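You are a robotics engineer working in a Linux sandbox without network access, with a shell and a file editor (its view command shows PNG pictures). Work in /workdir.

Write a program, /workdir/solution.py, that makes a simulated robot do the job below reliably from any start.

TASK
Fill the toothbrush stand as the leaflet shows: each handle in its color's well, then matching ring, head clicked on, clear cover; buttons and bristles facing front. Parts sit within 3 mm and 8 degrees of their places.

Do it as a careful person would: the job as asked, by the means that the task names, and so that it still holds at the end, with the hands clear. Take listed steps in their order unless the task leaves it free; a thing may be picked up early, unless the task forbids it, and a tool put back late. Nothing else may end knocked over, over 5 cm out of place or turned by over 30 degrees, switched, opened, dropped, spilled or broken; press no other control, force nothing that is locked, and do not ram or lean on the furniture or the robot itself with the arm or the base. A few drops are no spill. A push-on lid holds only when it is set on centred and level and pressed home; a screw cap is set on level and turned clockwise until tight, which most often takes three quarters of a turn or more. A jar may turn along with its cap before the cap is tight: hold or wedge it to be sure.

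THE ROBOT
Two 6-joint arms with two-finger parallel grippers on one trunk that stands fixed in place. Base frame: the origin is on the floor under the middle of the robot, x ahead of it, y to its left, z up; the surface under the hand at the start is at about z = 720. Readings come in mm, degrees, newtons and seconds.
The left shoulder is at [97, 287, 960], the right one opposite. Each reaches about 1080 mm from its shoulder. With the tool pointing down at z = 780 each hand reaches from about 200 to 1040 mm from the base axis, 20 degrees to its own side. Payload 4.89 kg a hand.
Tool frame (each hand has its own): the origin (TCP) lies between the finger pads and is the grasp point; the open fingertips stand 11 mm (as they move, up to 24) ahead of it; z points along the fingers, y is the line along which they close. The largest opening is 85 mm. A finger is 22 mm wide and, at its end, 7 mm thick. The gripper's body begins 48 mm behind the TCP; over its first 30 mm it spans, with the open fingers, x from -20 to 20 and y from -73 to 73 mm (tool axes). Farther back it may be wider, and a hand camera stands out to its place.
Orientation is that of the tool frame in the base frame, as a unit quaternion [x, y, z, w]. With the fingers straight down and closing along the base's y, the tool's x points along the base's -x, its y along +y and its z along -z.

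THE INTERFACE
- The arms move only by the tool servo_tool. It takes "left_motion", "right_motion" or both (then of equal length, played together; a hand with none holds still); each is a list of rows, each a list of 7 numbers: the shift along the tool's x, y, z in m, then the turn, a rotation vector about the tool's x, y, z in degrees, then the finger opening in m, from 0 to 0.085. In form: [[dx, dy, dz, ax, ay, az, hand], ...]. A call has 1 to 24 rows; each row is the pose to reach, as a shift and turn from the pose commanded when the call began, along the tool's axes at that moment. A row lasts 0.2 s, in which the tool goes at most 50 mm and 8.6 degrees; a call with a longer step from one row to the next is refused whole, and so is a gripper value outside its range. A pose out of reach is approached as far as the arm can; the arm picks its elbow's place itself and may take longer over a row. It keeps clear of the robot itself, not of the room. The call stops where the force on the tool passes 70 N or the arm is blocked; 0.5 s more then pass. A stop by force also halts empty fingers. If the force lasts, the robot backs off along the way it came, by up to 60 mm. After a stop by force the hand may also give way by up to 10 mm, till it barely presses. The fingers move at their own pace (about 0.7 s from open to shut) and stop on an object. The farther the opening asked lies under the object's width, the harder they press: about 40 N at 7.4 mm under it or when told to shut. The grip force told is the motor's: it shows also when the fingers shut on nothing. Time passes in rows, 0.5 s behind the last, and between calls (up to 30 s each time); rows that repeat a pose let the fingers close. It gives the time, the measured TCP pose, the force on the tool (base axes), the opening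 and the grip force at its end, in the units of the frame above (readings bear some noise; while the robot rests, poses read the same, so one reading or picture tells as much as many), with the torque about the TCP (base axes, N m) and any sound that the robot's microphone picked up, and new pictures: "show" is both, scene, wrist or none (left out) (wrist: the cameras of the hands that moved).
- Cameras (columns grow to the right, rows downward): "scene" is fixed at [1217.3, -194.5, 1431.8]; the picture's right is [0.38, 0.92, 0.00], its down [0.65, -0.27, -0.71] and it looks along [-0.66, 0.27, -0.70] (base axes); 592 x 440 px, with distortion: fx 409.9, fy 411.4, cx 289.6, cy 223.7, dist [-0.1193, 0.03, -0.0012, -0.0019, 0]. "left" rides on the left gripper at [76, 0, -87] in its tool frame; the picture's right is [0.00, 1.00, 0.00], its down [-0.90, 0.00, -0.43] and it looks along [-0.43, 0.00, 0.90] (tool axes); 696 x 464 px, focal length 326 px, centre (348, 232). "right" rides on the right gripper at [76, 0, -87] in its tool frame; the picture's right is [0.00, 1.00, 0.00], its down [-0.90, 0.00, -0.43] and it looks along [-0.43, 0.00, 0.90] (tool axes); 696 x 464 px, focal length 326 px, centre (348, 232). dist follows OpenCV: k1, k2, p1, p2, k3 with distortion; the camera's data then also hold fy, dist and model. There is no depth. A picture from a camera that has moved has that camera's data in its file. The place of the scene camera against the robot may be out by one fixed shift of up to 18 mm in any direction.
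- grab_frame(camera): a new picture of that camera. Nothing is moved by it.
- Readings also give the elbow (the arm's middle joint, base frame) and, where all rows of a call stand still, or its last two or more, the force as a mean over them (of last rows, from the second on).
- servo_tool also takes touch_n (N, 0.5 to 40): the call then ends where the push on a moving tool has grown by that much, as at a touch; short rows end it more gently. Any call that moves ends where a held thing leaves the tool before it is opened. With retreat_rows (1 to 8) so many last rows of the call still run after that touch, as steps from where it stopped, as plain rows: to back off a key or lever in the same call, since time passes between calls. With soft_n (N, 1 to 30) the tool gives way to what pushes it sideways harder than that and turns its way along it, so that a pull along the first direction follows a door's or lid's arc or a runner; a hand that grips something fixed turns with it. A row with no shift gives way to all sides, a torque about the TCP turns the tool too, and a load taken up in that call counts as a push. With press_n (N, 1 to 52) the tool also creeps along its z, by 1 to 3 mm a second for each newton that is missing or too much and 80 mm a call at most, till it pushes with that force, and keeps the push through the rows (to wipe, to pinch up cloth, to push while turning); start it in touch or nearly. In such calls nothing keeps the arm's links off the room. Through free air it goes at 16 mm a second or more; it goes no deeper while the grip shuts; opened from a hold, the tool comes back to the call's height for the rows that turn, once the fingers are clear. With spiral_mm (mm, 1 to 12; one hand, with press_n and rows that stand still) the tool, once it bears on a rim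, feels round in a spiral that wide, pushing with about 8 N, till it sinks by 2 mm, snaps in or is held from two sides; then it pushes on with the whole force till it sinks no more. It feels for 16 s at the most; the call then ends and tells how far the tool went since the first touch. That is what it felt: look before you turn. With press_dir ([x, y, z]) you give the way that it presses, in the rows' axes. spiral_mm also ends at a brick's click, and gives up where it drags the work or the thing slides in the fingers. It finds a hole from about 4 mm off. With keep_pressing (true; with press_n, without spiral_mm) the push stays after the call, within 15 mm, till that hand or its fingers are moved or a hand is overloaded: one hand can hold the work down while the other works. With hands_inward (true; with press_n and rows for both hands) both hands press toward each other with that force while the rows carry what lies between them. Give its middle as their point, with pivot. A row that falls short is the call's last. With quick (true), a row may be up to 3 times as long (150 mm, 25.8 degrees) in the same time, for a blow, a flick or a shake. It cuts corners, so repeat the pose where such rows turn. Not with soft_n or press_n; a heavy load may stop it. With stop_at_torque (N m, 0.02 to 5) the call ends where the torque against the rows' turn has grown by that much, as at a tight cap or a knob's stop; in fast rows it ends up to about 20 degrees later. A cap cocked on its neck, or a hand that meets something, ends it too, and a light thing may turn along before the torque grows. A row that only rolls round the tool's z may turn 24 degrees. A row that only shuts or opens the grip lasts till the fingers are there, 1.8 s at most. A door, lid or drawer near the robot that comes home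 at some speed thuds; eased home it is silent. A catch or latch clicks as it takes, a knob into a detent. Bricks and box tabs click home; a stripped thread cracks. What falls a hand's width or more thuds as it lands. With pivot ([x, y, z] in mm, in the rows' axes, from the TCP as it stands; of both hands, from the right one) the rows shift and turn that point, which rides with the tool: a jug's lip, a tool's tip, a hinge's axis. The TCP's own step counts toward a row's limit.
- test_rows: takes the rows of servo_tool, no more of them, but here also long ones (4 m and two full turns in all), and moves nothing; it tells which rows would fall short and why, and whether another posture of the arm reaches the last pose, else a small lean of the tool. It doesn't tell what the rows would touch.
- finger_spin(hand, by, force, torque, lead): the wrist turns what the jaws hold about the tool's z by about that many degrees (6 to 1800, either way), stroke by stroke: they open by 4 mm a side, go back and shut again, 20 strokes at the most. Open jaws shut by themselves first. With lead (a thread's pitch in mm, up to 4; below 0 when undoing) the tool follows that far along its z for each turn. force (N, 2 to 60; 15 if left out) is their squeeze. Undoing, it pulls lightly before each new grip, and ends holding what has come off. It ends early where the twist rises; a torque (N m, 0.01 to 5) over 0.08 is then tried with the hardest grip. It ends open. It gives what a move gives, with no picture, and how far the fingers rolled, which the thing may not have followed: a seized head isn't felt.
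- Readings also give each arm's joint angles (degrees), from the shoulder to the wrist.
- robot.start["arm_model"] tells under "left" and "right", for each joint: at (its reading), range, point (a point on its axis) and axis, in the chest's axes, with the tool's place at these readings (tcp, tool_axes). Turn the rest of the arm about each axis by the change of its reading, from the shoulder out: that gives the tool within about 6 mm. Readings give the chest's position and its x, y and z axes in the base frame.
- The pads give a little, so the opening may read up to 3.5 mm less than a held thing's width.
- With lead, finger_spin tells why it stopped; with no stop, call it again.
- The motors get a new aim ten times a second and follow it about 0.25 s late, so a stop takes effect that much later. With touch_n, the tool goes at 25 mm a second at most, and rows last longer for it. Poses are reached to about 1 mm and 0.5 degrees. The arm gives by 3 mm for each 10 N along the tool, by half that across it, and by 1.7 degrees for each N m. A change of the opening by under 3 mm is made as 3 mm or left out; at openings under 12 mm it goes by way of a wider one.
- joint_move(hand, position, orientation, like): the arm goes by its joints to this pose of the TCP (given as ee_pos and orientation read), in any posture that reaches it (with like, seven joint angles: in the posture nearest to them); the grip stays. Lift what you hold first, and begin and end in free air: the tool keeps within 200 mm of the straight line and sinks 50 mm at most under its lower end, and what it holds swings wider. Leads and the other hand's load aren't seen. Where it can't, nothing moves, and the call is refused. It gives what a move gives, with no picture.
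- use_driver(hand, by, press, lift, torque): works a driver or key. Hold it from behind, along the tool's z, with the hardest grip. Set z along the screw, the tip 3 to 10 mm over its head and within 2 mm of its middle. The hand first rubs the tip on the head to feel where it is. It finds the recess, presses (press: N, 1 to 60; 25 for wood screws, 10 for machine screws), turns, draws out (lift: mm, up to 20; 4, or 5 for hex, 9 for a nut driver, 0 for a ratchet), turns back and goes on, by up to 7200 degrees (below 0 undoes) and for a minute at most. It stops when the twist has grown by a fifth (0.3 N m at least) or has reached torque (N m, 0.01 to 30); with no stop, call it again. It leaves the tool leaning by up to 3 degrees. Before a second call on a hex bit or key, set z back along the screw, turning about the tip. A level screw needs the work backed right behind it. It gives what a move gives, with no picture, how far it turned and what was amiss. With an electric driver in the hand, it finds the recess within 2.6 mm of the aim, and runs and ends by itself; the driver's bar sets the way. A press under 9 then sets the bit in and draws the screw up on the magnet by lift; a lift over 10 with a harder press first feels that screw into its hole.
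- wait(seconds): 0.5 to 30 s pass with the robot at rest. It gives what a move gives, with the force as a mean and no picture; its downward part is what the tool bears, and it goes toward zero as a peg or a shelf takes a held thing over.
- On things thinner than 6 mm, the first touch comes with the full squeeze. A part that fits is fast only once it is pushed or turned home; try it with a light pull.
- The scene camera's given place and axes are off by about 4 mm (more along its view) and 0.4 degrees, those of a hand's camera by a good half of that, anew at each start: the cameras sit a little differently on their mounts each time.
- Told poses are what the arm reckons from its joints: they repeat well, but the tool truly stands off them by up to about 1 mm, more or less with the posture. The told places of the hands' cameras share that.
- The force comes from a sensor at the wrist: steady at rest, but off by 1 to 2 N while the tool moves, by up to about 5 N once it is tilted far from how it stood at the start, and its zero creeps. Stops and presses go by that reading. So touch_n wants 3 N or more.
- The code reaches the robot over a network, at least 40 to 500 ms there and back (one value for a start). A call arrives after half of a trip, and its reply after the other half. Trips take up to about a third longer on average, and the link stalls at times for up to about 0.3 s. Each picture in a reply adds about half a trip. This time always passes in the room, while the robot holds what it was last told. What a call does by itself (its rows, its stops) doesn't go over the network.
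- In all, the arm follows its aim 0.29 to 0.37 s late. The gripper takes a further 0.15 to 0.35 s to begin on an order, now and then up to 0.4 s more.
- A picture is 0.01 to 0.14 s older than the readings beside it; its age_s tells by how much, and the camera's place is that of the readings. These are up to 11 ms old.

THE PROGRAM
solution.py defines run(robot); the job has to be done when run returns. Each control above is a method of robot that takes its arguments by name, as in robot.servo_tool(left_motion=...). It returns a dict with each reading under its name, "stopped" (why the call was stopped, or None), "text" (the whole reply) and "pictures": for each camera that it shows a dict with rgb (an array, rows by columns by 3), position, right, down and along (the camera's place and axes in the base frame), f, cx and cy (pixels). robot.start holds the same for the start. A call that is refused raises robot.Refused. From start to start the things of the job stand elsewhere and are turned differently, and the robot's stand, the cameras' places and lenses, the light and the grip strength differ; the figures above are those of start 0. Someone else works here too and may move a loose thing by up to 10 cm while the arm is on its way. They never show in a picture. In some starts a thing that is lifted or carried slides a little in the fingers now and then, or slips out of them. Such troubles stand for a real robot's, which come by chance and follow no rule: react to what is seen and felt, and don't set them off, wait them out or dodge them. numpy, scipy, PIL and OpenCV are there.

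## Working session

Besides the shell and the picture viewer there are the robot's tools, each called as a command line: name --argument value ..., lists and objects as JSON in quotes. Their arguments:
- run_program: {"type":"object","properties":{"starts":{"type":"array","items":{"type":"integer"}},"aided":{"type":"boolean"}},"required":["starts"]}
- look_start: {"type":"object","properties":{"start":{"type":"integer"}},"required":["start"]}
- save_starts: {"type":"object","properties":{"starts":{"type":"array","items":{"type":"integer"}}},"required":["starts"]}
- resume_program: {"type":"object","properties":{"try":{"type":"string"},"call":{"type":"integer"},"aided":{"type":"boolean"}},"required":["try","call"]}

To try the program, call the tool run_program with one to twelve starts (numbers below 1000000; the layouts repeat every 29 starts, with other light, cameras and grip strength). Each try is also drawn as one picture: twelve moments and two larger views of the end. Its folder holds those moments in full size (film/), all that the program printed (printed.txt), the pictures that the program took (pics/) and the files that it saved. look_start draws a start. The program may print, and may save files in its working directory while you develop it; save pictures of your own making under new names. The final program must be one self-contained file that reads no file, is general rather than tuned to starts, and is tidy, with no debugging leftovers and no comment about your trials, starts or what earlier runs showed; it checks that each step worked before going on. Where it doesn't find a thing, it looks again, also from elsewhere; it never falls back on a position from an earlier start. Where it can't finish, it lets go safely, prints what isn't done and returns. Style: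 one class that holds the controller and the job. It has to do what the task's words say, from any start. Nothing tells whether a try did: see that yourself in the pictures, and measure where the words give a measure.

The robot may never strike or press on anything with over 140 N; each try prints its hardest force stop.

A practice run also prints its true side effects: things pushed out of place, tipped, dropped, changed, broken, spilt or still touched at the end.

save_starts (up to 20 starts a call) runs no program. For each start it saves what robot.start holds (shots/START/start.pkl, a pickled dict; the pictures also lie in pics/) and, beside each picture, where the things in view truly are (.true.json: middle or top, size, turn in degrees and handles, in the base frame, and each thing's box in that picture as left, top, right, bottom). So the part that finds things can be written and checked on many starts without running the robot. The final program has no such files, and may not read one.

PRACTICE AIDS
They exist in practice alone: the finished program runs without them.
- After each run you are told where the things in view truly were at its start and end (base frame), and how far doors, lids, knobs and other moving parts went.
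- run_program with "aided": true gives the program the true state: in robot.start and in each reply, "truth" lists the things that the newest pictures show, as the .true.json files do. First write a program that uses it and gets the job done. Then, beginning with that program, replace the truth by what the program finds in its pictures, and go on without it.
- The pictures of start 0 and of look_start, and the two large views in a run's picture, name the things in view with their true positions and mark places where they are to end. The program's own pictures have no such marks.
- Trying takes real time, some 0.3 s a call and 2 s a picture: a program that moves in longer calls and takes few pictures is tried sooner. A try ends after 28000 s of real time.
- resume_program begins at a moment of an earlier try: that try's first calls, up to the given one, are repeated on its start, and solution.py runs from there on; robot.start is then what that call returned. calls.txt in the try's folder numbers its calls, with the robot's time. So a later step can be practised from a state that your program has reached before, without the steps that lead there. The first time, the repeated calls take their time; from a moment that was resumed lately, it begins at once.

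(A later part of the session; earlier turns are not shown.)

```bash
cd /workdir && cat src/35_fit.py src/30_parts.py
```

```text
# ---------------------------------------------------------------- measuring a part

def end_for_end(part):
    return carried(Record(kind=part.kind, colour=part.colour, foot=BODIES[part.kind][0] * UP,
                          axes=turn((180, 0, 0))), part.foot, part.axes)


def turned(part, angle):
    return Record(**{**vars(part), "axes": part.axes @ turn(angle * UP)})


def raised(part, height):
    return carried(part, height * UP, np.eye(3))


def panel_seen(views, handle):
    """How well the handle's white panel and collar lie where this pose has them."""
    marks = np.array([(angle, z, weight) for z in range(47, 100, 6)
                      for angle, weight in ((-42, 1.5), (-18, -1), (0, -1), (18, -1), (42, 1.5))]
                     + [(0, z, 1) for z in range(14, 35, 4)], float)
    outward = level(marks[:, 0]) @ handle.axes.T
    points, score = handle.foot + 13.5 * outward + marks[:, 1:2] * handle.axes[:, 2], 0.0
    for view in views:
        pixels = project(view, points)
        shown = sample(view.free, pixels) * ramp(dot(unit(view.position - points), outward), 0.15, 0.4)
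        score += (marks[:, 2] * shown) @ (sample(mask_of(view, handle.colour), pixels) - 0.6)
        score += 15 * sample(mask_of(view, "head"), project(view, handle.foot + 119 * handle.axes[:, 2]))
    return score


def faced(views, handles):
    """The one of these poses, turned about its axis, that best shows the handle's panel."""
    return max((turned(handle, angle) for handle in handles for angle in range(0, 360, 6)),
               key=lambda handle: panel_seen(views, handle))


def face_rays(view, part, height, radii):
    """The view's colours along rays over the part's cross section at this height."""
    local = radii[:, None] * level(np.arange(0, 360, 10.0))[:, None] + height * UP
    pixels = project(view, part.foot + local @ part.axes.T)
    return sample(view.rgb, pixels)[sample(view.free, pixels).min(1) > 0.99]


def rim_seen(views, cover):
    """How plainly the bright rim of a cover's open end shows at this pose's foot."""
    rays = np.vstack([face_rays(view, cover, 1.5, np.arange(6, 13.6, 0.5)) for view in views]).mean(-1)
    return np.median(rays[:, 9:].max(1) - np.median(rays[:, :7], axis=1)) if len(rays) else 0.0


def bore_reversed(views, ring):
    """Above zero if the ring's bore, which is wider at its foot, shows that it lies the other way."""
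    radii, score = np.arange(3.6, 8.3, 0.2), 0.0
    for view in views:
        facing = unit(view.position - ring.foot) @ ring.axes[:, 2]
        rays = face_rays(view, ring, 8.0 * (facing > 0), radii)
        if len(rays) and abs(facing) > 0.4:
            slopes = np.linalg.norm(np.diff(rays, axis=1), axis=-1) ** 4 + 1e-6
            score += facing * (np.mean(slopes @ (radii[1:] - 0.1) / slopes.sum(1)) - MEAN_BORE)
    return score


def ring_shown(views, ring):
    """From 0 to 1, how well the most slanting view shows a ring at this height round its shaft:
    the near side of its top has its colour, and its bore has not."""
    view = max(views, key=lambda view: angle_between(view.position - ring.foot, UP))
    near = heading_of(view.position - ring.foot)
    top, bore = (sample(mask_of(view, ring.colour), project(view, ring.foot + 8 * UP + points))
                 for points in (8.5 * level(near + np.arange(-20, 21, 10)), 3.5 * level(np.arange(0, 360, 30))))
    return max(top.mean() - np.percentile(bore, 30), 0)


def shade(view, part, image, value=1):
    """Paints the part's silhouette into the image and gives the rims of its convex pieces."""
    around = level(np.arange(5, 360, 10.0))
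    pieces = [np.vstack([r * around + (x, 0, z) for z, r, x in profile])
              for profile in PROFILES[part.kind]]
    for back, front, half, low, high in BRUSH if part.kind == "head" else ():
        oval = half * around[:, [2, 0, 1]] + np.where(around[:, 1:2] > 0, high - half, low + half) * UP
        pieces.append(np.vstack([oval + (back, 0, 0), oval + (front, 0, 0)]))
    rims = []
    for piece in pieces:
        pixels = project(view, part.foot + piece @ part.axes.T)
        order = cv2.convexHull(np.float32(pixels), clockwise=True, returnPoints=False)[:, 0]
        cv2.fillConvexPoly(image, np.int32(8 * pixels[order]), value, shift=3)
        rims.append((piece[np.r_[order, order[0]]], pixels[np.r_[order, order[0]]]))
    return rims


def outline_edges(view, part, hidden, solids, reach):
    """Where the view has the part's outline, and the sides of a handle's white panel."""
    own, local, tangents = np.zeros_like(view.free), [], []
    for corners, pixels in shade(view, part, own):
        run = np.r_[0, np.cumsum(np.linalg.norm(np.diff(pixels, axis=0), axis=1))]
        at = np.interp(np.linspace(0, run[-1], min(int(run[-1] / 2.5), 250) + 1, endpoint=False),
                       run, np.arange(len(run)))
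        legs = np.minimum(at.astype(int), len(run) - 2)
        along = np.diff(corners, axis=0)[legs]
        outside = (pixels[legs] + (at - legs)[:, None] * np.diff(pixels, axis=0)[legs]
                   + 2.5 * unit(np.diff(pixels, axis=0)[legs])[:, ::-1] * (-1, 1))
        bare = sample(own, outside) < 0.5
        local.append((corners[legs] + (at - legs)[:, None] * along)[bare])
        tangents.append(unit(along)[bare])
    for side in (-1, 1) if part.kind == "handle" else ():
        outward = level(side * PANEL_EDGE)
        points = 13.5 * outward + np.arange(48, 96, 1.5)[:, None] * UP
        facing = unit(view.position - part.foot - points @ part.axes.T) @ part.axes @ outward
        local.append(points[facing > 0.25])
        tangents.append(np.tile(-side * UP, (len(local[-1]), 1)))
    local, tangents = np.vstack(local), np.vstack(tangents)
    points = part.foot + local @ part.axes.T
    shown = ((least_gap(points[:, None], np.zeros(1), solids, 0) > -3)
             & (sample(hidden, project(view, points)) < 0.1))
    look = part.colour or {"head": "brush", "cover": "cover"}[part.kind]
    return edges_near(view, look, part.foot, part.axes, local[shown], tangents[shown], reach)


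def fit_part(views, part, slack, others, solids):
    """The part moved onto its outline in the views, and the share of the outline that is met.

    The slack: how far it may be off across and along its axis, in its lean and in its turn.
    """
    middle = BODIES[part.kind][0] / 2 * UP
    hidden = [np.zeros_like(view.free) for view in views]
    for (view, image), other in product(zip(views, hidden), others):
        if other.foot @ view.axes[:, 2] > view.position @ view.axes[:, 2]:
            shade(view, other, image)

    def pose_at(values):
        axes = part.axes @ turn(values[3:])
        return part.foot + part.axes @ (values[:3] + middle) - axes @ middle, axes

    def posed(foot, axes):
        return Record(kind=part.kind, colour=part.colour, foot=foot, axes=axes)

    def edges_at(foot, axes, reach):
        return [outline_edges(view, posed(foot, axes), image, solids, reach)
                for view, image in zip(views, hidden)]

    across, along, lean, spin = slack
    slack = np.array([across, across, along, lean, lean, spin * (part.kind in FRONTED)])
    values, met, share = fit_edges(pose_at, edges_at, slack, (9, 5, 3, 2))
    return posed(*pose_at(values)), share * (met > 12)


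def measured(views, rough, seated, others, solids):
    """The exact pose of a part that lies about so, with its ends and its front told apart, and
    the share of its outline that is met."""
    def fitted(start):
        return fit_part(views, start, slack, others, solids)

    if seated and rough.kind == "ring":
        return rough, ring_shown(views, rough)
    upright = tilt_of(rough) < 10 or tilt_of(rough) > 170
    slack = (1.5, 2, 0.7, 15) if seated else (3, 0.2, 0.05, 15) if upright else (3, 3, 8, 15)
    ends = [end for end in (rough, end_for_end(rough)) if tilt_of(end) < 115]
    if rough.kind == "head":
        rough, _ = max((fitted(turned(end, angle)) for end in ends for angle in range(0, 360, 60)),
                       key=lambda fit: fit[1])
    elif rough.kind == "handle":
        rough = faced(views, ends)
    part, share = fitted(rough)
    if not seated and (part.kind == "ring" and bore_reversed(views, part) > 0.02 or part.kind == "cover"
                       and rim_seen(views, end_for_end(part)) > rim_seen(views, part) + 10 * upright):
        return fitted(end_for_end(part))
    return part, share


def best_fit(views, guesses, seated, others, solids):
    """The best of the poses measured from these guesses, with its share; an upright one is favoured."""
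    return max((measured(views, guess, seated, others, solids) for guess in guesses),
               key=lambda fit: fit[1] + 0.05 * (abs(fit[0].axes[2, 2]) > 0.9999))


# ---------------------------------------------------------------- finding things

def climb(score, guesses, spread, rounds=9):
    """The row of values with the highest score, by a shrinking search round the best guesses."""
    noise = np.random.default_rng(0)
    for count in range(rounds + 1):
        scores = score(guesses)
        best = guesses[np.argsort(-scores)[:max(2, 24 - 5 * count)]]
        guesses = np.vstack([best, np.repeat(best, 480 // len(best), axis=0)])
        guesses[len(best):] += noise.normal(size=guesses[len(best):].shape) * spread * 0.72 ** count
    return best[0], scores.max()


def seen_share(views, masks, points):
    """For each mask (one image a view), how much of it the views have at these points."""
    total, count = 0.0, 1.0
    for view, mask in zip(views, masks):
        pixels = project(view, points)
        free = sample(view.free, pixels)
        total, count = total + sample(mask, pixels) * free, count + free
    return total / count


def find_leaflet(views, stand):
    """The leaflet that leans behind the board, as a solid."""
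    lean = np.radians(LEAFLET_LEAN)
    rim = [(x, 0.0, 0.0, -1.0) for x in np.linspace(-200, 200, 13)]
    rim += [(side * LEAFLET_WIDTH / 2, up, side, 0.0) for side in (-1, 1) for up in range(10, 200, 30)]
    rim, paper = np.array(rim), [mask_of(view, "paper") for view in views]

    def frames(values):
        across, back = level(values[:, 2]), level(values[:, 2] + 90)
        slope = np.sin(lean) * back + np.cos(lean) * UP
        feet = np.column_stack([values[:, :2], np.full(len(values), TABLE)])
        return stand.origin + feet @ stand.axes.T, stand.axes @ np.stack([across, slope], -1)

    def score(values):
        feet, axes = frames(values)
        inside, outside = (
            seen_share(views, paper, feet[:, None] + np.vstack(
                [rim[:, :2] + side * gap * rim[:, 2:] for gap in (4, 12, 30)]) @ axes.transpose(0, 2, 1))
            for side in (-1, 1))
        return (inside - outside).mean(1)

    guesses = np.array(list(product(range(-300, 301, 40), range(100, 321, 20), range(-32, 33, 8))), float)
    best, plain = climb(score, guesses, np.array([20.0, 10.0, 4.0]))
    (foot,), (axes,) = frames(best[None])
    axes = np.column_stack([axes, np.cross(*axes.T)])
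    half = np.array([LEAFLET_WIDTH / 2 + 2, LEAFLET_LENGTH / 2, 95])
    return box(foot + axes @ (0, half[1], 1.5 - half[2]), axes, half) if plain > 0.15 else None


def likeness(views, kind, look, middles, axes):
    """How well bodies of this kind, with these middles and axes, match the views."""
    length, radius = BODIES[kind]
    along, around = np.array([(s, t) for s in (-0.9, -0.45, 0, 0.45, 0.9) for t in (90, -90)]
                             + [(s, t + 90 - 90 * s) for s in (-1, 1) for t in (-50, 0, 50)]).T
    spine = middles[:, None] + (along * length / 2)[:, None] * axes[:, None]
    total, count = 0.0, 0.0
    for view in views:
        sight = unit(middles - view.position)
        side = unit(np.cross(axes, sight) + 1e-7)
        lengthwise = np.cos(np.radians(around))[:, None] * np.cross(sight, side)[:, None]
        sideways = np.sin(np.radians(around))[:, None] * side[:, None]
        rim = spine + radius * (abs(dot(axes, sight))[:, None, None] * lengthwise + sideways)
        margins = max(1, radius / 8) * np.array([-1.6, -3.4, 2.2, 5.0])[:, None, None, None]
        pixels = project(view, rim + margins * (lengthwise + sideways))
        mask, free = sample(mask_of(view, look), pixels), sample(view.free, pixels).min(0)
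        total += dot(mask[:2].mean(0) * (1 - 0.75 * mask[2:].mean(0)), free) / len(along)
        count += free.mean(1)
    return total / (count + 0.8)


def support_under(stand, points):
    """The height of the table, the mat, the stand's top or a well's floor under these points."""
    x, y, _ = np.moveaxis((points - stand.origin) @ stand.axes, -1, 0)
    in_well = np.hypot(abs(abs(x) - 62) - 31, y) < 8
    on_stand = (abs(x) < 134) & (abs(y) < 34)
    on_board = (abs(x - BOARD_MIDDLE[0]) < BOARD_HALF[0]) & (abs(y - BOARD_MIDDLE[1]) < BOARD_HALF[1])
    return stand.origin[2] + np.select([in_well, on_stand, on_board], [WELL_FLOOR, 0, MAT], TABLE)


def height_over(stand, kind, middles, axes):
    """How far bodies with these middles and axes float over what lies under their lowest point."""
    length, radius = BODIES[kind]
    rise = axes[..., 2:]
    lowest = middles - np.sign(rise) * axes * length / 2 - radius * unit(UP - rise * axes)
    return lowest[..., 2] - support_under(stand, np.where(abs(rise) > 0.95, middles, lowest))


def bodies_near(views, stand, kind, colour, spots, solids):
    """The upright and the fallen body near these spots that best match the views, if they do; the
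    likelier one first."""
    length, radius = BODIES[kind]

    def rested(values):
        middles, axes = values[:, :3] * (1, 1, 0), unit(values[:, 3:])
        middles[:, 2] = values[:, 2] - height_over(stand, kind, middles, axes)
        return middles, axes

    def score(values):
        middles, axes = rested(values)
        room = least_gap(middles[:, None], np.array([min(length / 2, radius) - 3]), solids, 1)
        return (room > 0) * likeness(views, kind, colour or kind, middles, axes) - abs(values[:, 2]) / 100

    found = []
    fallen = np.vstack([level(np.arange(0, 180, 15.0)), unit(level(np.arange(0, 360, 30.0)) + 0.6 * UP)])
    for leans, sway in (([UP], 0.0), (fallen, 0.09)):
        guesses = np.array([[x, y, 0, *lean] for x, y, _ in spots for lean in leans])
        best, match = climb(score, guesses, np.r_[[4 + length * sway] * 2, 20 * sway, [1.5 * sway] * 3])
        (middle,), (axis,) = rested(best[None])
        axis = axis * np.copysign(1, axis[2])
        part = Record(kind=kind, colour=colour, foot=middle - axis * length / 2, axes=frame_of(axis))
        if match > LEAST_MATCH and (tilt_of(part) > 15 or not sway):
            found.append((match - 0.02 * bool(sway), faced(views, [part]) if kind == "handle" else part))
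    return [part for _, part in sorted(found, key=lambda each: -each[0])]


def find_parts(views, stand, wanted, known, solids):
    """Searches the space over the table for parts of these kinds and colours. What the solids, the
    known parts and each part found take up or hide is left out of the further search."""
    xs, ys = np.arange(-480, 481, VOXEL), np.arange(-380, 341, VOXEL)
    places = np.stack([grid_of(stand, xs, ys, TABLE + up) for up in np.arange(4, 110, VOXEL)], 2)
    votes, found, taken = {}, [], []
    for look in {colour or kind for kind, colour in wanted}:
        wider = np.ones((17, 17) if look == "head" else (41, 41), np.uint8)
        narrow = [cv2.morphologyEx(mask_of(view, look), cv2.MORPH_TOPHAT, wider) for view in views]
        votes[look] = seen_share(views, narrow, places)

    def leave_out(parts, solids=()):
        for view, part in product(views, parts):
            shade(view, part, view.free, 0)
        for solid in [*solids, *solids_of(*parts)]:
            gap = 7.0 if solid.round else 1.0
            near = (abs(places - solid.middle) < abs(solid.axes) @ solid.half + gap).all(-1)
            near[near] = distance_to(solid, places[near]) < gap
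            for vote in votes.values():
                vote[near] = 0
            taken.append(solid)

    leave_out(known, solids)
    for kind, colour in wanted:
        (length, radius), vote = BODIES[kind], votes[colour or kind]
        crowd = ndimage.gaussian_filter(vote ** 3, (radius + length / 8) / 2.5 / VOXEL)
        spots = places[tuple(peaks_of(crowd * (vote > 0.15), 40, 4).T)]
        bodies = bodies_near(views, stand, kind, colour, spots, taken) if len(spots) else []
        if bodies:
            part, share = best_fit(views, bodies, False, [], board_solids(stand))
            part = part if share > FAIR else bodies[0]
            part.share = share  # DEV
            found.append(part)
            leave_out([part])
    return found
```

```bash
cd /workdir && cat src/20_views.py; cat dev/tail_log.py dev/data.py dev/ed.py
```

```text
# ---------------------------------------------------------------- pictures

def view_of(picture, tones=PLAIN_TONES):
    """A picture with its camera and its tints."""
    rgb = np.asarray(picture["rgb"], np.float32)
    axes = np.column_stack([picture[name] for name in ("right", "down", "along")])
    view = Record(rgb=rgb, told_position=np.array(picture["position"], float),
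                  told_axes=Rotation.from_matrix(axes).as_matrix(),
                  focal=np.array([picture["f"], picture.get("fy", picture["f"])], float),
                  centre=np.array([picture["cx"], picture["cy"]]) - 0.5,
                  dist=picture.get("dist"), free=np.ones(rgb.shape[:2], np.float32))
    remount(view, np.zeros(6))
    balance(view, tones)
    return view


def remount(view, error):
    """Corrects the camera's place by a shift and a turn in its own axes."""
    view.position = view.told_position + view.told_axes @ error[:3]
    view.axes = view.told_axes @ turn(error[3:])


def balance(view, tones):
    """Works out tints and brightness so that the mat's grey and burnt-out white are neutral."""
    grey, white = np.float32(tones)
    smooth = cv2.GaussianBlur(np.minimum(view.rgb / grey, min(white / grey)), (0, 0), 0.8)
    red, green, blue = np.moveaxis(np.log(smooth + 0.04), -1, 0)
    view.tint = np.stack([red - green, (red + green) / 2 - blue], -1)
    view.light = smooth.mean(-1)
    view.masks = {}


def project(view, points):
    """The pixels of points; those behind the camera or far aside land outside the picture."""
    local = (points - view.position) @ view.axes
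    flat = np.clip(local[..., :2] / np.maximum(local[..., 2:], 1e-6), -30, 30)
    if view.dist is not None:
        k1, k2, p1, p2, _ = view.dist
        x, y, r = flat[..., :1], flat[..., 1:], np.minimum(dot(flat, flat), 1.5)[..., None]
        flat = flat * (1 + k1 * r + k2 * r * r + 2 * p1 * y + 2 * p2 * x) + r * np.array([p2, p1])
    return view.centre + view.focal * flat


def hide_hand(view, opening):
    """Marks the pixels that the hand's own fingers cover."""
    balls = hand_balls(opening)
    rest = [(25, y, -68, 9, 0) for y in (-12, 0, 12)]
    rest += [(6, side * (opening / 2 + 12), z, 6, 0) for side in (-1, 1) for z in (-2, -12, -22)]
    balls = np.vstack([balls[balls[:, 2] > -90], rest])
    centres = view.tool[0] + balls[:, :3] @ view.tool[1].T
    sizes = view.focal[0] * (balls[:, 3] + 2) / ((centres - view.position) @ view.axes[:, 2])
    for pixel, size in zip(project(view, centres), sizes):
        if 0 < size < 150:
            cv2.circle(view.free, (int(pixel[0]), int(pixel[1])), int(size), 0, -1)


def sample(image, pixels):
    """The image's values at these pixels; zero outside it."""
    flat = pixels.reshape(-1, 2).astype(np.float32)
    padded = np.resize(flat, (len(flat) // 1024 + 1, 1024, 2))
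    values = cv2.remap(image, padded, None, cv2.INTER_LINEAR)
    return values.reshape(-1, *image.shape[2:])[:len(flat)].reshape(
        pixels.shape[:-1] + image.shape[2:])


def ramp(values, low, high):
    return np.clip((values - low) / (high - low), 0, 1)


def mask_of(view, look):
    """From 0 to 1, how much each pixel has the look of a colour or a material."""
    if look not in view.masks:
        red, yellow = view.tint[..., 0], view.tint[..., 1]
        strength = np.hypot(red, yellow)
        view.masks[look] = np.float32({
            "pink": lambda: ramp(red - 1.2 * np.maximum(yellow, 0), 0.08, 0.22),
            "blue": lambda: ramp(np.minimum(-yellow, red - 2 * yellow), 0.28, 0.42),
            "yellow": lambda: ramp(yellow - 1.5 * abs(red), 0.22, 0.42),
            "green": lambda: ramp(-red - abs(yellow), 0.08, 0.22),
            "teal": lambda: ramp(np.minimum(-red, -4 * yellow), 0.2, 0.45),
            "paint": lambda: ramp(strength, 0.04, 0.12),
            "paper": lambda: ramp(strength, 0.2, 0.12) * ramp(view.light, 0.75, 1.0),
            "head": lambda: ramp(red + yellow, 0.2, 0.1) * ramp(strength, 0.3, 0.2)
            * ramp(view.light, 1.1, 1.45),
            "brush": lambda: np.maximum(mask_of(view, "head"), mask_of(view, "teal")),
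            "cover": lambda: ramp(-red - yellow, 0.07, 0.17) * ramp(strength, 0.55, 0.4)
            * ramp(abs(red - yellow), 0.25, 0.15) * ramp(view.light, 0.55, 0.8)}[look]())
    return view.masks[look]


def grid_of(frame, xs, ys, height):
    """Points of a level grid in a frame, with x along the first index."""
    local = np.stack(np.broadcast_arrays(xs[:, None], ys[None], height), -1)
    return frame.origin + local @ frame.axes.T


def peaks_of(score, count, apart):
    """The indices of the highest local maxima."""
    tops = np.argwhere((score == ndimage.maximum_filter(score, apart)) & (score > 0))
    return tops[np.argsort(-score[tuple(tops.T)])[:count]]


def edges_near(view, look, origin, axes, local, tangents, reach):
    """Where the view has the edges of a look, given as points and tangents in a frame.

    The look lies to the left of each tangent. An edge is a colour step at which the look ends.
    """
    pixels, ahead = (project(view, origin + p @ axes.T) for p in (local, local + 0.1 * tangents))
    normals = unit(ahead - pixels)[:, ::-1] * (-1, 1)
    steps = np.arange(-reach - 2.0, reach + 2.1, 0.5)
    lines = pixels[:, None] + steps[:, None] * normals[:, None]
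    colour, inside = sample(view.rgb, lines), sample(mask_of(view, look), lines)
    slope = np.linalg.norm(colour[:, 2:] - colour[:, :-2], axis=-1)
    drop = np.maximum(inside[:, :-8] - inside[:, 8:], 0)
    best = np.argmax(slope[:, 3:-3] * drop * np.exp(-(steps[4:-4] / reach) ** 2), axis=1)
    rows = np.arange(len(pixels))[:, None]
    around = best[:, None] + np.arange(7)
    weight = slope[rows, around] ** 2 + 1e-6
    offset = dot(weight, steps[1:-1][around]) / weight.sum(1)
    free = sample(view.free, lines[rows, best[:, None] + (0, 4, 8)]).min(1) > 0.99
    good = free & (drop[rows[:, 0], best] * ramp(slope[rows, around].max(1), 2, 12) > 0.25)
    return Record(view=view, local=local[good], pixels=(pixels + offset[:, None] * normals)[good],
                  normals=normals[good], expected=free.sum())


def fit_edges(pose_at, edges_at, slack, reaches):
    """Values that bring a model onto its edges, with the number and the share of edges met.

    pose_at gives the model's origin and axes for a row of values, edges_at its edges in each
    view. The slack tells how far from zero each value is likely to lie.
    """
    def misses(shares):
        origin, axes = pose_at(shares[1:] * slack)
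        return 0.4 * shares[0] + np.concatenate([
            dot(project(e.view, origin + e.local @ axes.T) - e.pixels, e.normals) for e in edges])

    shares, steps = np.zeros(len(slack) + 1), np.eye(len(slack) + 1)
    for reach in reaches:
        edges = edges_at(*pose_at(shares[1:] * slack), reach)
        for scale in (0.6, 0.3, 0.2):
            miss = misses(shares)
            slopes = np.array([misses(shares + 0.001 * step) - miss for step in steps]) / 0.001
            weighted = slopes / (1 + (miss / (scale * reach + 0.2)) ** 2)
            shares -= np.linalg.solve(weighted @ slopes.T + steps, weighted @ miss + shares)
    met = np.sum(abs(misses(shares)) < 1.2)
    return shares[1:] * slack, met, met / (sum(e.expected for e in edges) + 1)


# ---------------------------------------------------------------- the stand

def stand_at(values):
    return Record(origin=np.array(values[:3], float), axes=turn(values[3] * UP))


def spot_stand(views, least):
    """The stand's place from the plainest row of its four colour bands, or None."""
    floor = stand_at([0, 0, ROUGH_TABLE - TABLE, 0])
    points = grid_of(floor, np.arange(200, 1200, 3.0), np.arange(-900, 900, 3.0), 0.0)
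    radius = 3 * np.hypot(*np.mgrid[-11:12, -11:12])
    band, rest = (radius > 15.5) & (radius < 23), (radius < 11) | (abs(radius - 29) < 3)
    kernel = np.float32(band / band.sum() - rest / rest.sum())
    best, found = least, None
    for view in views:
        tint = cv2.GaussianBlur(sample(view.tint, project(view, points)), (0, 0), 0.7)
        scores = {colour: cv2.filter2D(np.float32(tint @ level(HUES[colour])[:2]), -1, kernel)
                  for colour in COLOURS}
        for first, last in product(peaks_of(scores["pink"], 12, 9), peaks_of(scores["green"], 12, 9)):
            if abs(3 * np.linalg.norm(last - first) - 186) < 14:
                wells = np.rint(np.linspace(first, last, 4)).astype(int)
                each = [scores[colour][i - 1:i + 2, j - 1:j + 2].max(initial=0)
                        for colour, (i, j) in zip(COLOURS, wells)]
                score = min(np.prod(each) ** 0.25, 3 * min(each))
                if score > best:
                    a, b = points[tuple(first)], points[tuple(last)]
                    best, found = score, stand_at([*(a + b) / 2, heading_of(b - a)])
    return found


def fit_stand(views, stand, slack, mounting=None):
    """The stand moved onto its colour bands' edges, and the camera's mounting error; or None.

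    The mounting error is fitted only if its slack is given.
    """
    outward = np.tile(level(np.arange(0, 360, 12.0)), (4, 1))
    local = BAND_RADIUS * outward + np.repeat(list(WELL_X.values()), 30)[:, None] * (1, 0, 0)

    def pose_at(values):
        for view in views if mounting else ():
            remount(view, values[4:])
        return stand.origin + values[:3], stand.axes @ turn(values[3] * UP)

    def edges_at(origin, axes, reach):
        return [edges_near(view, "paint", origin, axes, local, np.cross(UP, outward), reach)
                for view in views]

    values, met, share = fit_edges(pose_at, edges_at, np.array(slack + (mounting or ())), (8, 4, 2))
    origin, axes = pose_at(values)
    if met < 30 * len(views) or share < 0.35:
        return None
    return Record(origin=origin, axes=axes, error=values[4:])


def tones_of(views, stand):
    """The colours that the board's grey mat and the stand's white top have in these views."""
    mat = grid_of(stand, np.arange(-300, 301, 20.0), np.arange(-180, -50, 15.0), MAT)
    top = grid_of(stand, np.arange(-62, 63, 62.0), np.arange(-24, 25, 6.0), 0.0)
    tones = []
    for points in (mat, top):
        seen = [(view, project(view, points)) for view in views]
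        colours = [sample(view.rgb, pixels)[sample(view.free, pixels) > 0.99] for view, pixels in seen]
        tones.append(np.median(np.vstack(colours), axis=0) + 1)
    return np.array(tones)


# ---- development only
import pickle as _pickle, time as _time, traceback as _tb, sys as _sys
np.set_printoptions(precision=2, suppress=True, linewidth=220)
_T0 = _time.time()
_LOG = open("log.txt", "w")
_J = Record(job=None, n=0, calls=[], truth=None, depth=0, quiet=False, notes=[], surveying=0)


def _fmt(v):
    if isinstance(v, Record) and hasattr(v, "foot"):
        a = v.axes[:, 2]
        yaw = wrap(heading_of(v.axes[:, 0]) + 90)
        mid = v.foot + a * {"handle": 70.5, "ring": 4, "head": 36, "cover": 43}[v.kind]
        return f"<{v.colour or ''} {v.kind} {mid[0]:.1f},{mid[1]:.1f},{mid[2]:.1f} y{yaw:.1f} T{tilt_of(v):.1f}@{heading_of(a):.0f}>"
    if isinstance(v, Record) and hasattr(v, "true"):
        z = v.axes[:, 2]
        return f"<plan {v.hand.name} c{v.cost:.0f} pos{v.position} tilt{angle_between(z, -UP):.0f} cam{heading_of(v.axes[:, 0]):.0f} true{v.true} to {v.goal.well or _fmt(v.goal)}>"
    if isinstance(v, Record) and hasattr(v, "origin"):
        return f"<stand {v.origin} {heading_of(v.axes[:, 0]):.2f} {getattr(v, 'error', '')}>"
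    if isinstance(v, Record):
        return getattr(v, "name", None) or f"v{getattr(v, 'n', '')}"
    if isinstance(v, (tuple, list)):
        return "(" + " ".join(map(_fmt, v)) + ")" if len(v) < 20 else f"[{len(v)}]"
    return f"{v:.2f}" if isinstance(v, (float, np.floating)) else str(v)


def _say(text):
    _LOG.write(f"{_J.n:4d} {'  ' * _J.depth}{text}\n")
    _LOG.flush()


def _true(p):
    mid = p.foot + p.axes[:, 2] * {"handle": 70.5, "ring": 4, "head": 36, "cover": 43}[p.kind]
    c = [t for t in _J.truth or () if p.kind in t["name"] and (not p.colour or t["name"].startswith(p.colour))]
    if not c:
        return ""
    t = min(c, key=lambda t: np.linalg.norm(t["centre"] - mid))
    return f" TRUE {t['centre']} y{t['yaw']} T{t['tilt']} d{np.round(mid - t['centre'], 1)}"


class _Robot:
    def __init__(self, robot):
        self._r, self.start, self.Refused = robot, robot.start, robot.Refused
        _J.calls.append(("start", {}, self._slim(robot.start)))

    def _slim(self, reply):
        out = dict(reply)
        out["pictures"] = {k: {**p, "rgb": cv2.imencode(".png", np.asarray(p["rgb"]))[1]} if _J.n == 0 else {**p, "rgb": None}
                           for k, p in reply.get("pictures", {}).items()}
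        return out

    def __getattr__(self, name):
        def call(**k):
            reply = getattr(self._r, name)(**k)
            _J.n += 1
            _J.calls.append((name, k, self._slim(reply)))
            if reply.get("truth") and reply.get("pictures"):
                _J.truth = reply["truth"]
            if reply.get("stopped") or reply.get("heard"):
                h = _J.job.hand.name
                _say(f"! {reply.get('stopped')} {reply.get('heard')} at {reply.get(h + '_ee_pos')} F{reply.get(h + '_contact_force')}")
            return reply
        return call


def _wrap(owner, name, show, enter=False):
    inner = owner[name] if isinstance(owner, dict) else getattr(owner, name)

    def outer(*a, **k):
        if enter:
            _say(f"> {name} {_fmt([a[i] for i in show if i < len(a)])} t={_J.job.state['t']:.0f}")
        if name == "aim":
            _J.nominal = carried(_J.job.held, *_J.job.pose())
        quiet = _J.quiet
        _J.quiet = quiet or name in ("best_fit", "survey")
        _J.depth += 1
        _J.surveying += name == "survey"
        t = _time.process_time()
        try:
            out = inner(*a, **k)
        finally:
            _J.depth -= 1
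            _J.surveying -= name == "survey"
            _J.quiet = quiet
        if quiet and name in ("fit_part", "bodies_near") or _J.surveying and name != "survey" and name != "look" and name != "fit_stand":
            return out
        first = out[0] if isinstance(out, tuple) else out
        extra = _true(first) if isinstance(first, Record) and hasattr(first, "foot") else ""
        if name in ("rim_seen", "bore_reversed"):
            _J.notes.append(round(float(out), 2 if name == "bore_reversed" else 0))
            return out
        if name == "best_fit":
            extra, _J.notes = extra + f" {_J.notes or ''}", []
        if name == "look":
            out.n = _J.n
            return out
        if name in ("travel", "look_from", "measure") and out:
            return out
        if name in ("set_fingers", "lower", "click"):
            extra = (f" h={_J.job.height_at(a[1]):.1f}" if name != "set_fingers" else "") + f" at {_J.job.pose()[0]} F{_J.job.reading('contact_force')} grip {_J.job.reading('grip_width')} {_J.job.reading('finger_force')}"
        if name == "aim":
            extra = f" nominal {_fmt(_J.nominal)}{_true(_J.nominal)} goal {a[1].foot}"
        if name == "survey":
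            extra = "".join("\n         " + _fmt(p) + _true(p) for p in _J.job.loose)
        _say(f"{name} {'' if enter else _fmt([a[i] for i in show if i < len(a)])} -> {_fmt(out)}{extra} [{_time.process_time() - t:.1f}s]")
        return out
    if isinstance(owner, dict):
        owner[name] = outer
    else:
        setattr(owner, name, outer)


for _n, _s in dict(fit_part=(0,), best_fit=(0,), fit_stand=(), bore_reversed=(), rim_seen=()).items():
    _wrap(globals(), _n, _s)
for _n in "look travel look_from set_fingers lower click plan_for survey find_stand calibrate take put measure feel_stand aim set_aside".split():
    if hasattr(StandFiller, _n):
        _wrap(StandFiller, _n, (1,) if _n in ("set_fingers", "travel") else ())
_wrap(StandFiller, "fill", (1, 2), True)


def run(robot):
    _J.job = StandFiller(_Robot(robot))
    try:
        _J.job.run()
    except Exception:
        _say(_tb.format_exc())
        print(_tb.format_exc()[-600:])
    _say(f"real {_time.time() - _T0:.0f}")
    _say(f"end t={_J.job.state['t']}")
    _pickle.dump([(h.name, h.stand, h.tones) for h in _J.job.hands], open("hands.pkl", "wb"))
    _pickle.dump(_J.calls, open("calls.pkl", "wb"))
import sys,pickle,json,time,glob,os,re; sys.path.insert(0,'/workdir/dev')
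from lib import *
np.set_printoptions(precision=2,suppress=True,linewidth=220)
CAMAX=np.array([[0,1,0],[-0.903,0,-0.4297],[-0.4297,0,0.903]]).T
def pic(f):
    c=json.load(open(f.replace('.png','.json'))); c['rgb']=cv2.imread(f)[...,::-1].copy(); return c
def truth(s):
    th={}
    for ss in (s%29,s%29+29):
      for c in ['scene','left','right']:
        f=f'/workdir/shots/{ss}/pics/000_{c}.true.json'
        if os.path.exists(f):
          for t in json.load(open(f))['things']: th[(t['name'],tuple(t['centre']))]=t
    return list(th.values())
def kind_of(t):
    return next((k for k in ('handle','ring','head','cover','leaflet') if k in t['name']),None)
def true_stand(s):
    g=[t for t in truth(s) if t['name']=='green sonic handle'][0]
    yaw=g['yaw']+55; o=np.array(g['centre'])+turn(yaw*UP)@[275,-5,0]
    return stand_at([o[0],o[1],766,yaw])
def wrist(f,white=PLAIN_TONES,error=None,opening=85):
    v=view_of(pic(f),white)
    A=Rotation.from_matrix(v.told_axes@CAMAX.T).as_matrix(); v.tool=(v.told_position-A@CAMERA_PLACE,A)
    if error is not None: remount(v,error)
    hide_hand(v,opening); return v
def survey_files(d):
    return [f for f in sorted(glob.glob(d+'/pics/*t.png')) if '/000_' not in f]
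def start_of(d): return int(re.search(r'start(\d+)',d).group(1))
SURVEYS=sorted(glob.glob('/workdir/runs/01[12]_start*'),key=start_of)
def load_survey(d,files=None):
    s=start_of(d); views=[wrist(f) for f in files or survey_files(d)]
    tones=tones_of(views,true_stand(s))
    for v in views: balance(v,tones)
    return s,views,fit_stand(views,true_stand(s),(20,20,0,5),MOUNTING_SLACK)
def middle_of(p):
    return p.foot+p.axes[:,2]*{'handle':70.5,'ring':4,'head':36,'cover':43}[p.kind]
def match(p,th):
    c=[t for t in th if kind_of(t)==p.kind and (not p.colour or t['name'].startswith(p.colour))]
    return min(c,key=lambda t:np.linalg.norm(t['centre']-middle_of(p))) if c else None
WANTED=[('handle',c) for c in COLOURS]+[('cover',None)]*4+[('head',None)]*4+[('ring',c) for c in COLOURS]
HALF={'handle':71.0,'ring':4,'head':36,'cover':43}
class Run:
    def __init__(s,name):
        s.d=glob.glob(f'/workdir/runs/{name}*')[0]; s.calls=pickle.load(open(s.d+'/calls.pkl','rb')); s.cal={}
        s.shots=[n for n,c in enumerate(s.calls) if c[0]=='grab_frame']
        if os.path.exists(s.d+'/hands.pkl'):
            s.cal={n:(st,t) for n,st,t in pickle.load(open(s.d+'/hands.pkl','rb')) if st}; return
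        for hand in ('left','right'):
            ns=[n for n in s.shots if s.calls[n][1]['camera']==hand][:5]
            vs=[s.view(n) for n in ns]; st=spot_stand(vs,0.06) if len(vs)>2 else None
            if st:
                tones=tones_of(vs,st)
                for v in vs: balance(v,tones)
                st=fit_stand(vs,st,(20,20,20,10),(6,6,6,1.5,1.5,1.5))
                if st: s.cal[hand]=(st,tones)
    def state(s,n):
        return next(c[2] for c in s.calls[n::-1] if 'left_ee_pos' in c[2] and c[0]!='grab_frame')
    def file(s,n):
        fs=sorted((f for f in glob.glob(s.d+'/pics/*t.png') if '/000_' not in f),key=lambda f:int(os.path.basename(f).split('_')[0]))
        return fs[len(fs)-len(s.shots)+s.shots.index(n)]
    def view(s,n):
        hand=s.calls[n][1]['camera']; st,tones=s.cal.get(hand,(None,PLAIN_TONES)); r=s.state(n)
        v=view_of({**s.calls[n][2]['pictures'][hand],'rgb':cv2.imread(s.file(n))[...,::-1].copy()},tones)
        if st: remount(v,st.error)
        v.tool=(np.array(r[hand+'_ee_pos'],float),Rotation.from_quat(r[hand+'_orientation']).as_matrix())
        hide_hand(v,r[hand+'_grip_width']); v.n=n; v.stand=st; v.hand=hand; v.opening=r[hand+'_grip_width']; return v
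    def truth(s,n,kind,near=None,colour=None):
        c=[t for t in s.calls[n][2]['truth'] if kind_of(t)==kind and (not colour or t['name'].startswith(colour))]
        if not c: return None
        t=min(c,key=lambda t:np.linalg.norm(np.array(t['centre'])[:len(near)]-near)) if near is not None else c[0]
        A=turn((t['yaw']-90)*UP)@turn((t['tilt'] if t['tilt']>170 else 0,0,0))
        return Record(kind=kind,colour=t['name'].split()[0] if kind in('handle','ring') else None,foot=np.array(t['centre'],float)-HALF[kind]*A[:,2],axes=A,t=t)
def overlay(v,part,half=None,scale=4,mask=None,edges=True,solids=()):
    img=np.zeros_like(v.free); rims=shade(v,part,img); allp=np.vstack([p for _,p in rims])
    c=(allp.min(0)+allp.max(0))/2; half=half or int((allp.max(0)-allp.min(0)).max()/2+12)
    x0,y0=(c-half).astype(int)
    src=v.rgb if mask is None else np.repeat(mask_of(v,mask)[...,None]*255,3,-1)
    M=np.float32([[scale,0,-x0*scale+(scale-1)/2],[0,scale,-y0*scale+(scale-1)/2]])
    im=cv2.warpAffine(np.uint8(src[...,::-1]),M,(int(2*half*scale),)*2,flags=cv2.INTER_CUBIC)
    T=lambda p:(p@M[:,:2].T+M[:,2])
    if edges is not None:
      for _,p in rims: cv2.polylines(im,[np.int32(T(p)*8)],False,(0,0,255),1,cv2.LINE_AA,3)
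    if edges:
        e=outline_edges(v,part,np.zeros_like(v.free),list(solids),3)
        for p in T(e.pixels): cv2.circle(im,(int(p[0]),int(p[1])),1,(0,255,0),-1)
    cv2.putText(im,str(getattr(v,'n','')),(3,12),0,0.45,(0,255,255),1)
    return im
def save(ims,cols=4,size=None,name='/workdir/pics/m.png'):
    if size: ims=[cv2.resize(i,(size,size),interpolation=cv2.INTER_AREA) for i in ims]
    h=max(i.shape[0] for i in ims); w=max(i.shape[1] for i in ims); M=np.zeros(((len(ims)+cols-1)//cols*h,cols*w,3),np.uint8)
    for k,i in enumerate(ims): M[k//cols*h:k//cols*h+i.shape[0],k%cols*w:k%cols*w+i.shape[1]]=i
    cv2.imwrite(name,M)
H,GEO,V,P,F,G,C=['/workdir/src/'+n for n in '00_head.py 10_geom.py 20_views.py 30_parts.py 35_fit.py 40_grips.py 50_class.py'.split()]
T='/workdir/dev/tail_log.py'; M='/workdir/dev/mock.py'
def sub(f,a,b,n=1):
    s=open(f).read(); assert s.count(a)>=1,(f,a); assert n==0 or s.count(a)==n,(f,a,s.count(a)); open(f,'w').write(s.replace(a,b))
def between(f,a,b,new):
    s=open(f).read(); i=s.index(a); j=s.index(b,i); open(f,'w').write(s[:i]+new+s[j:])
```

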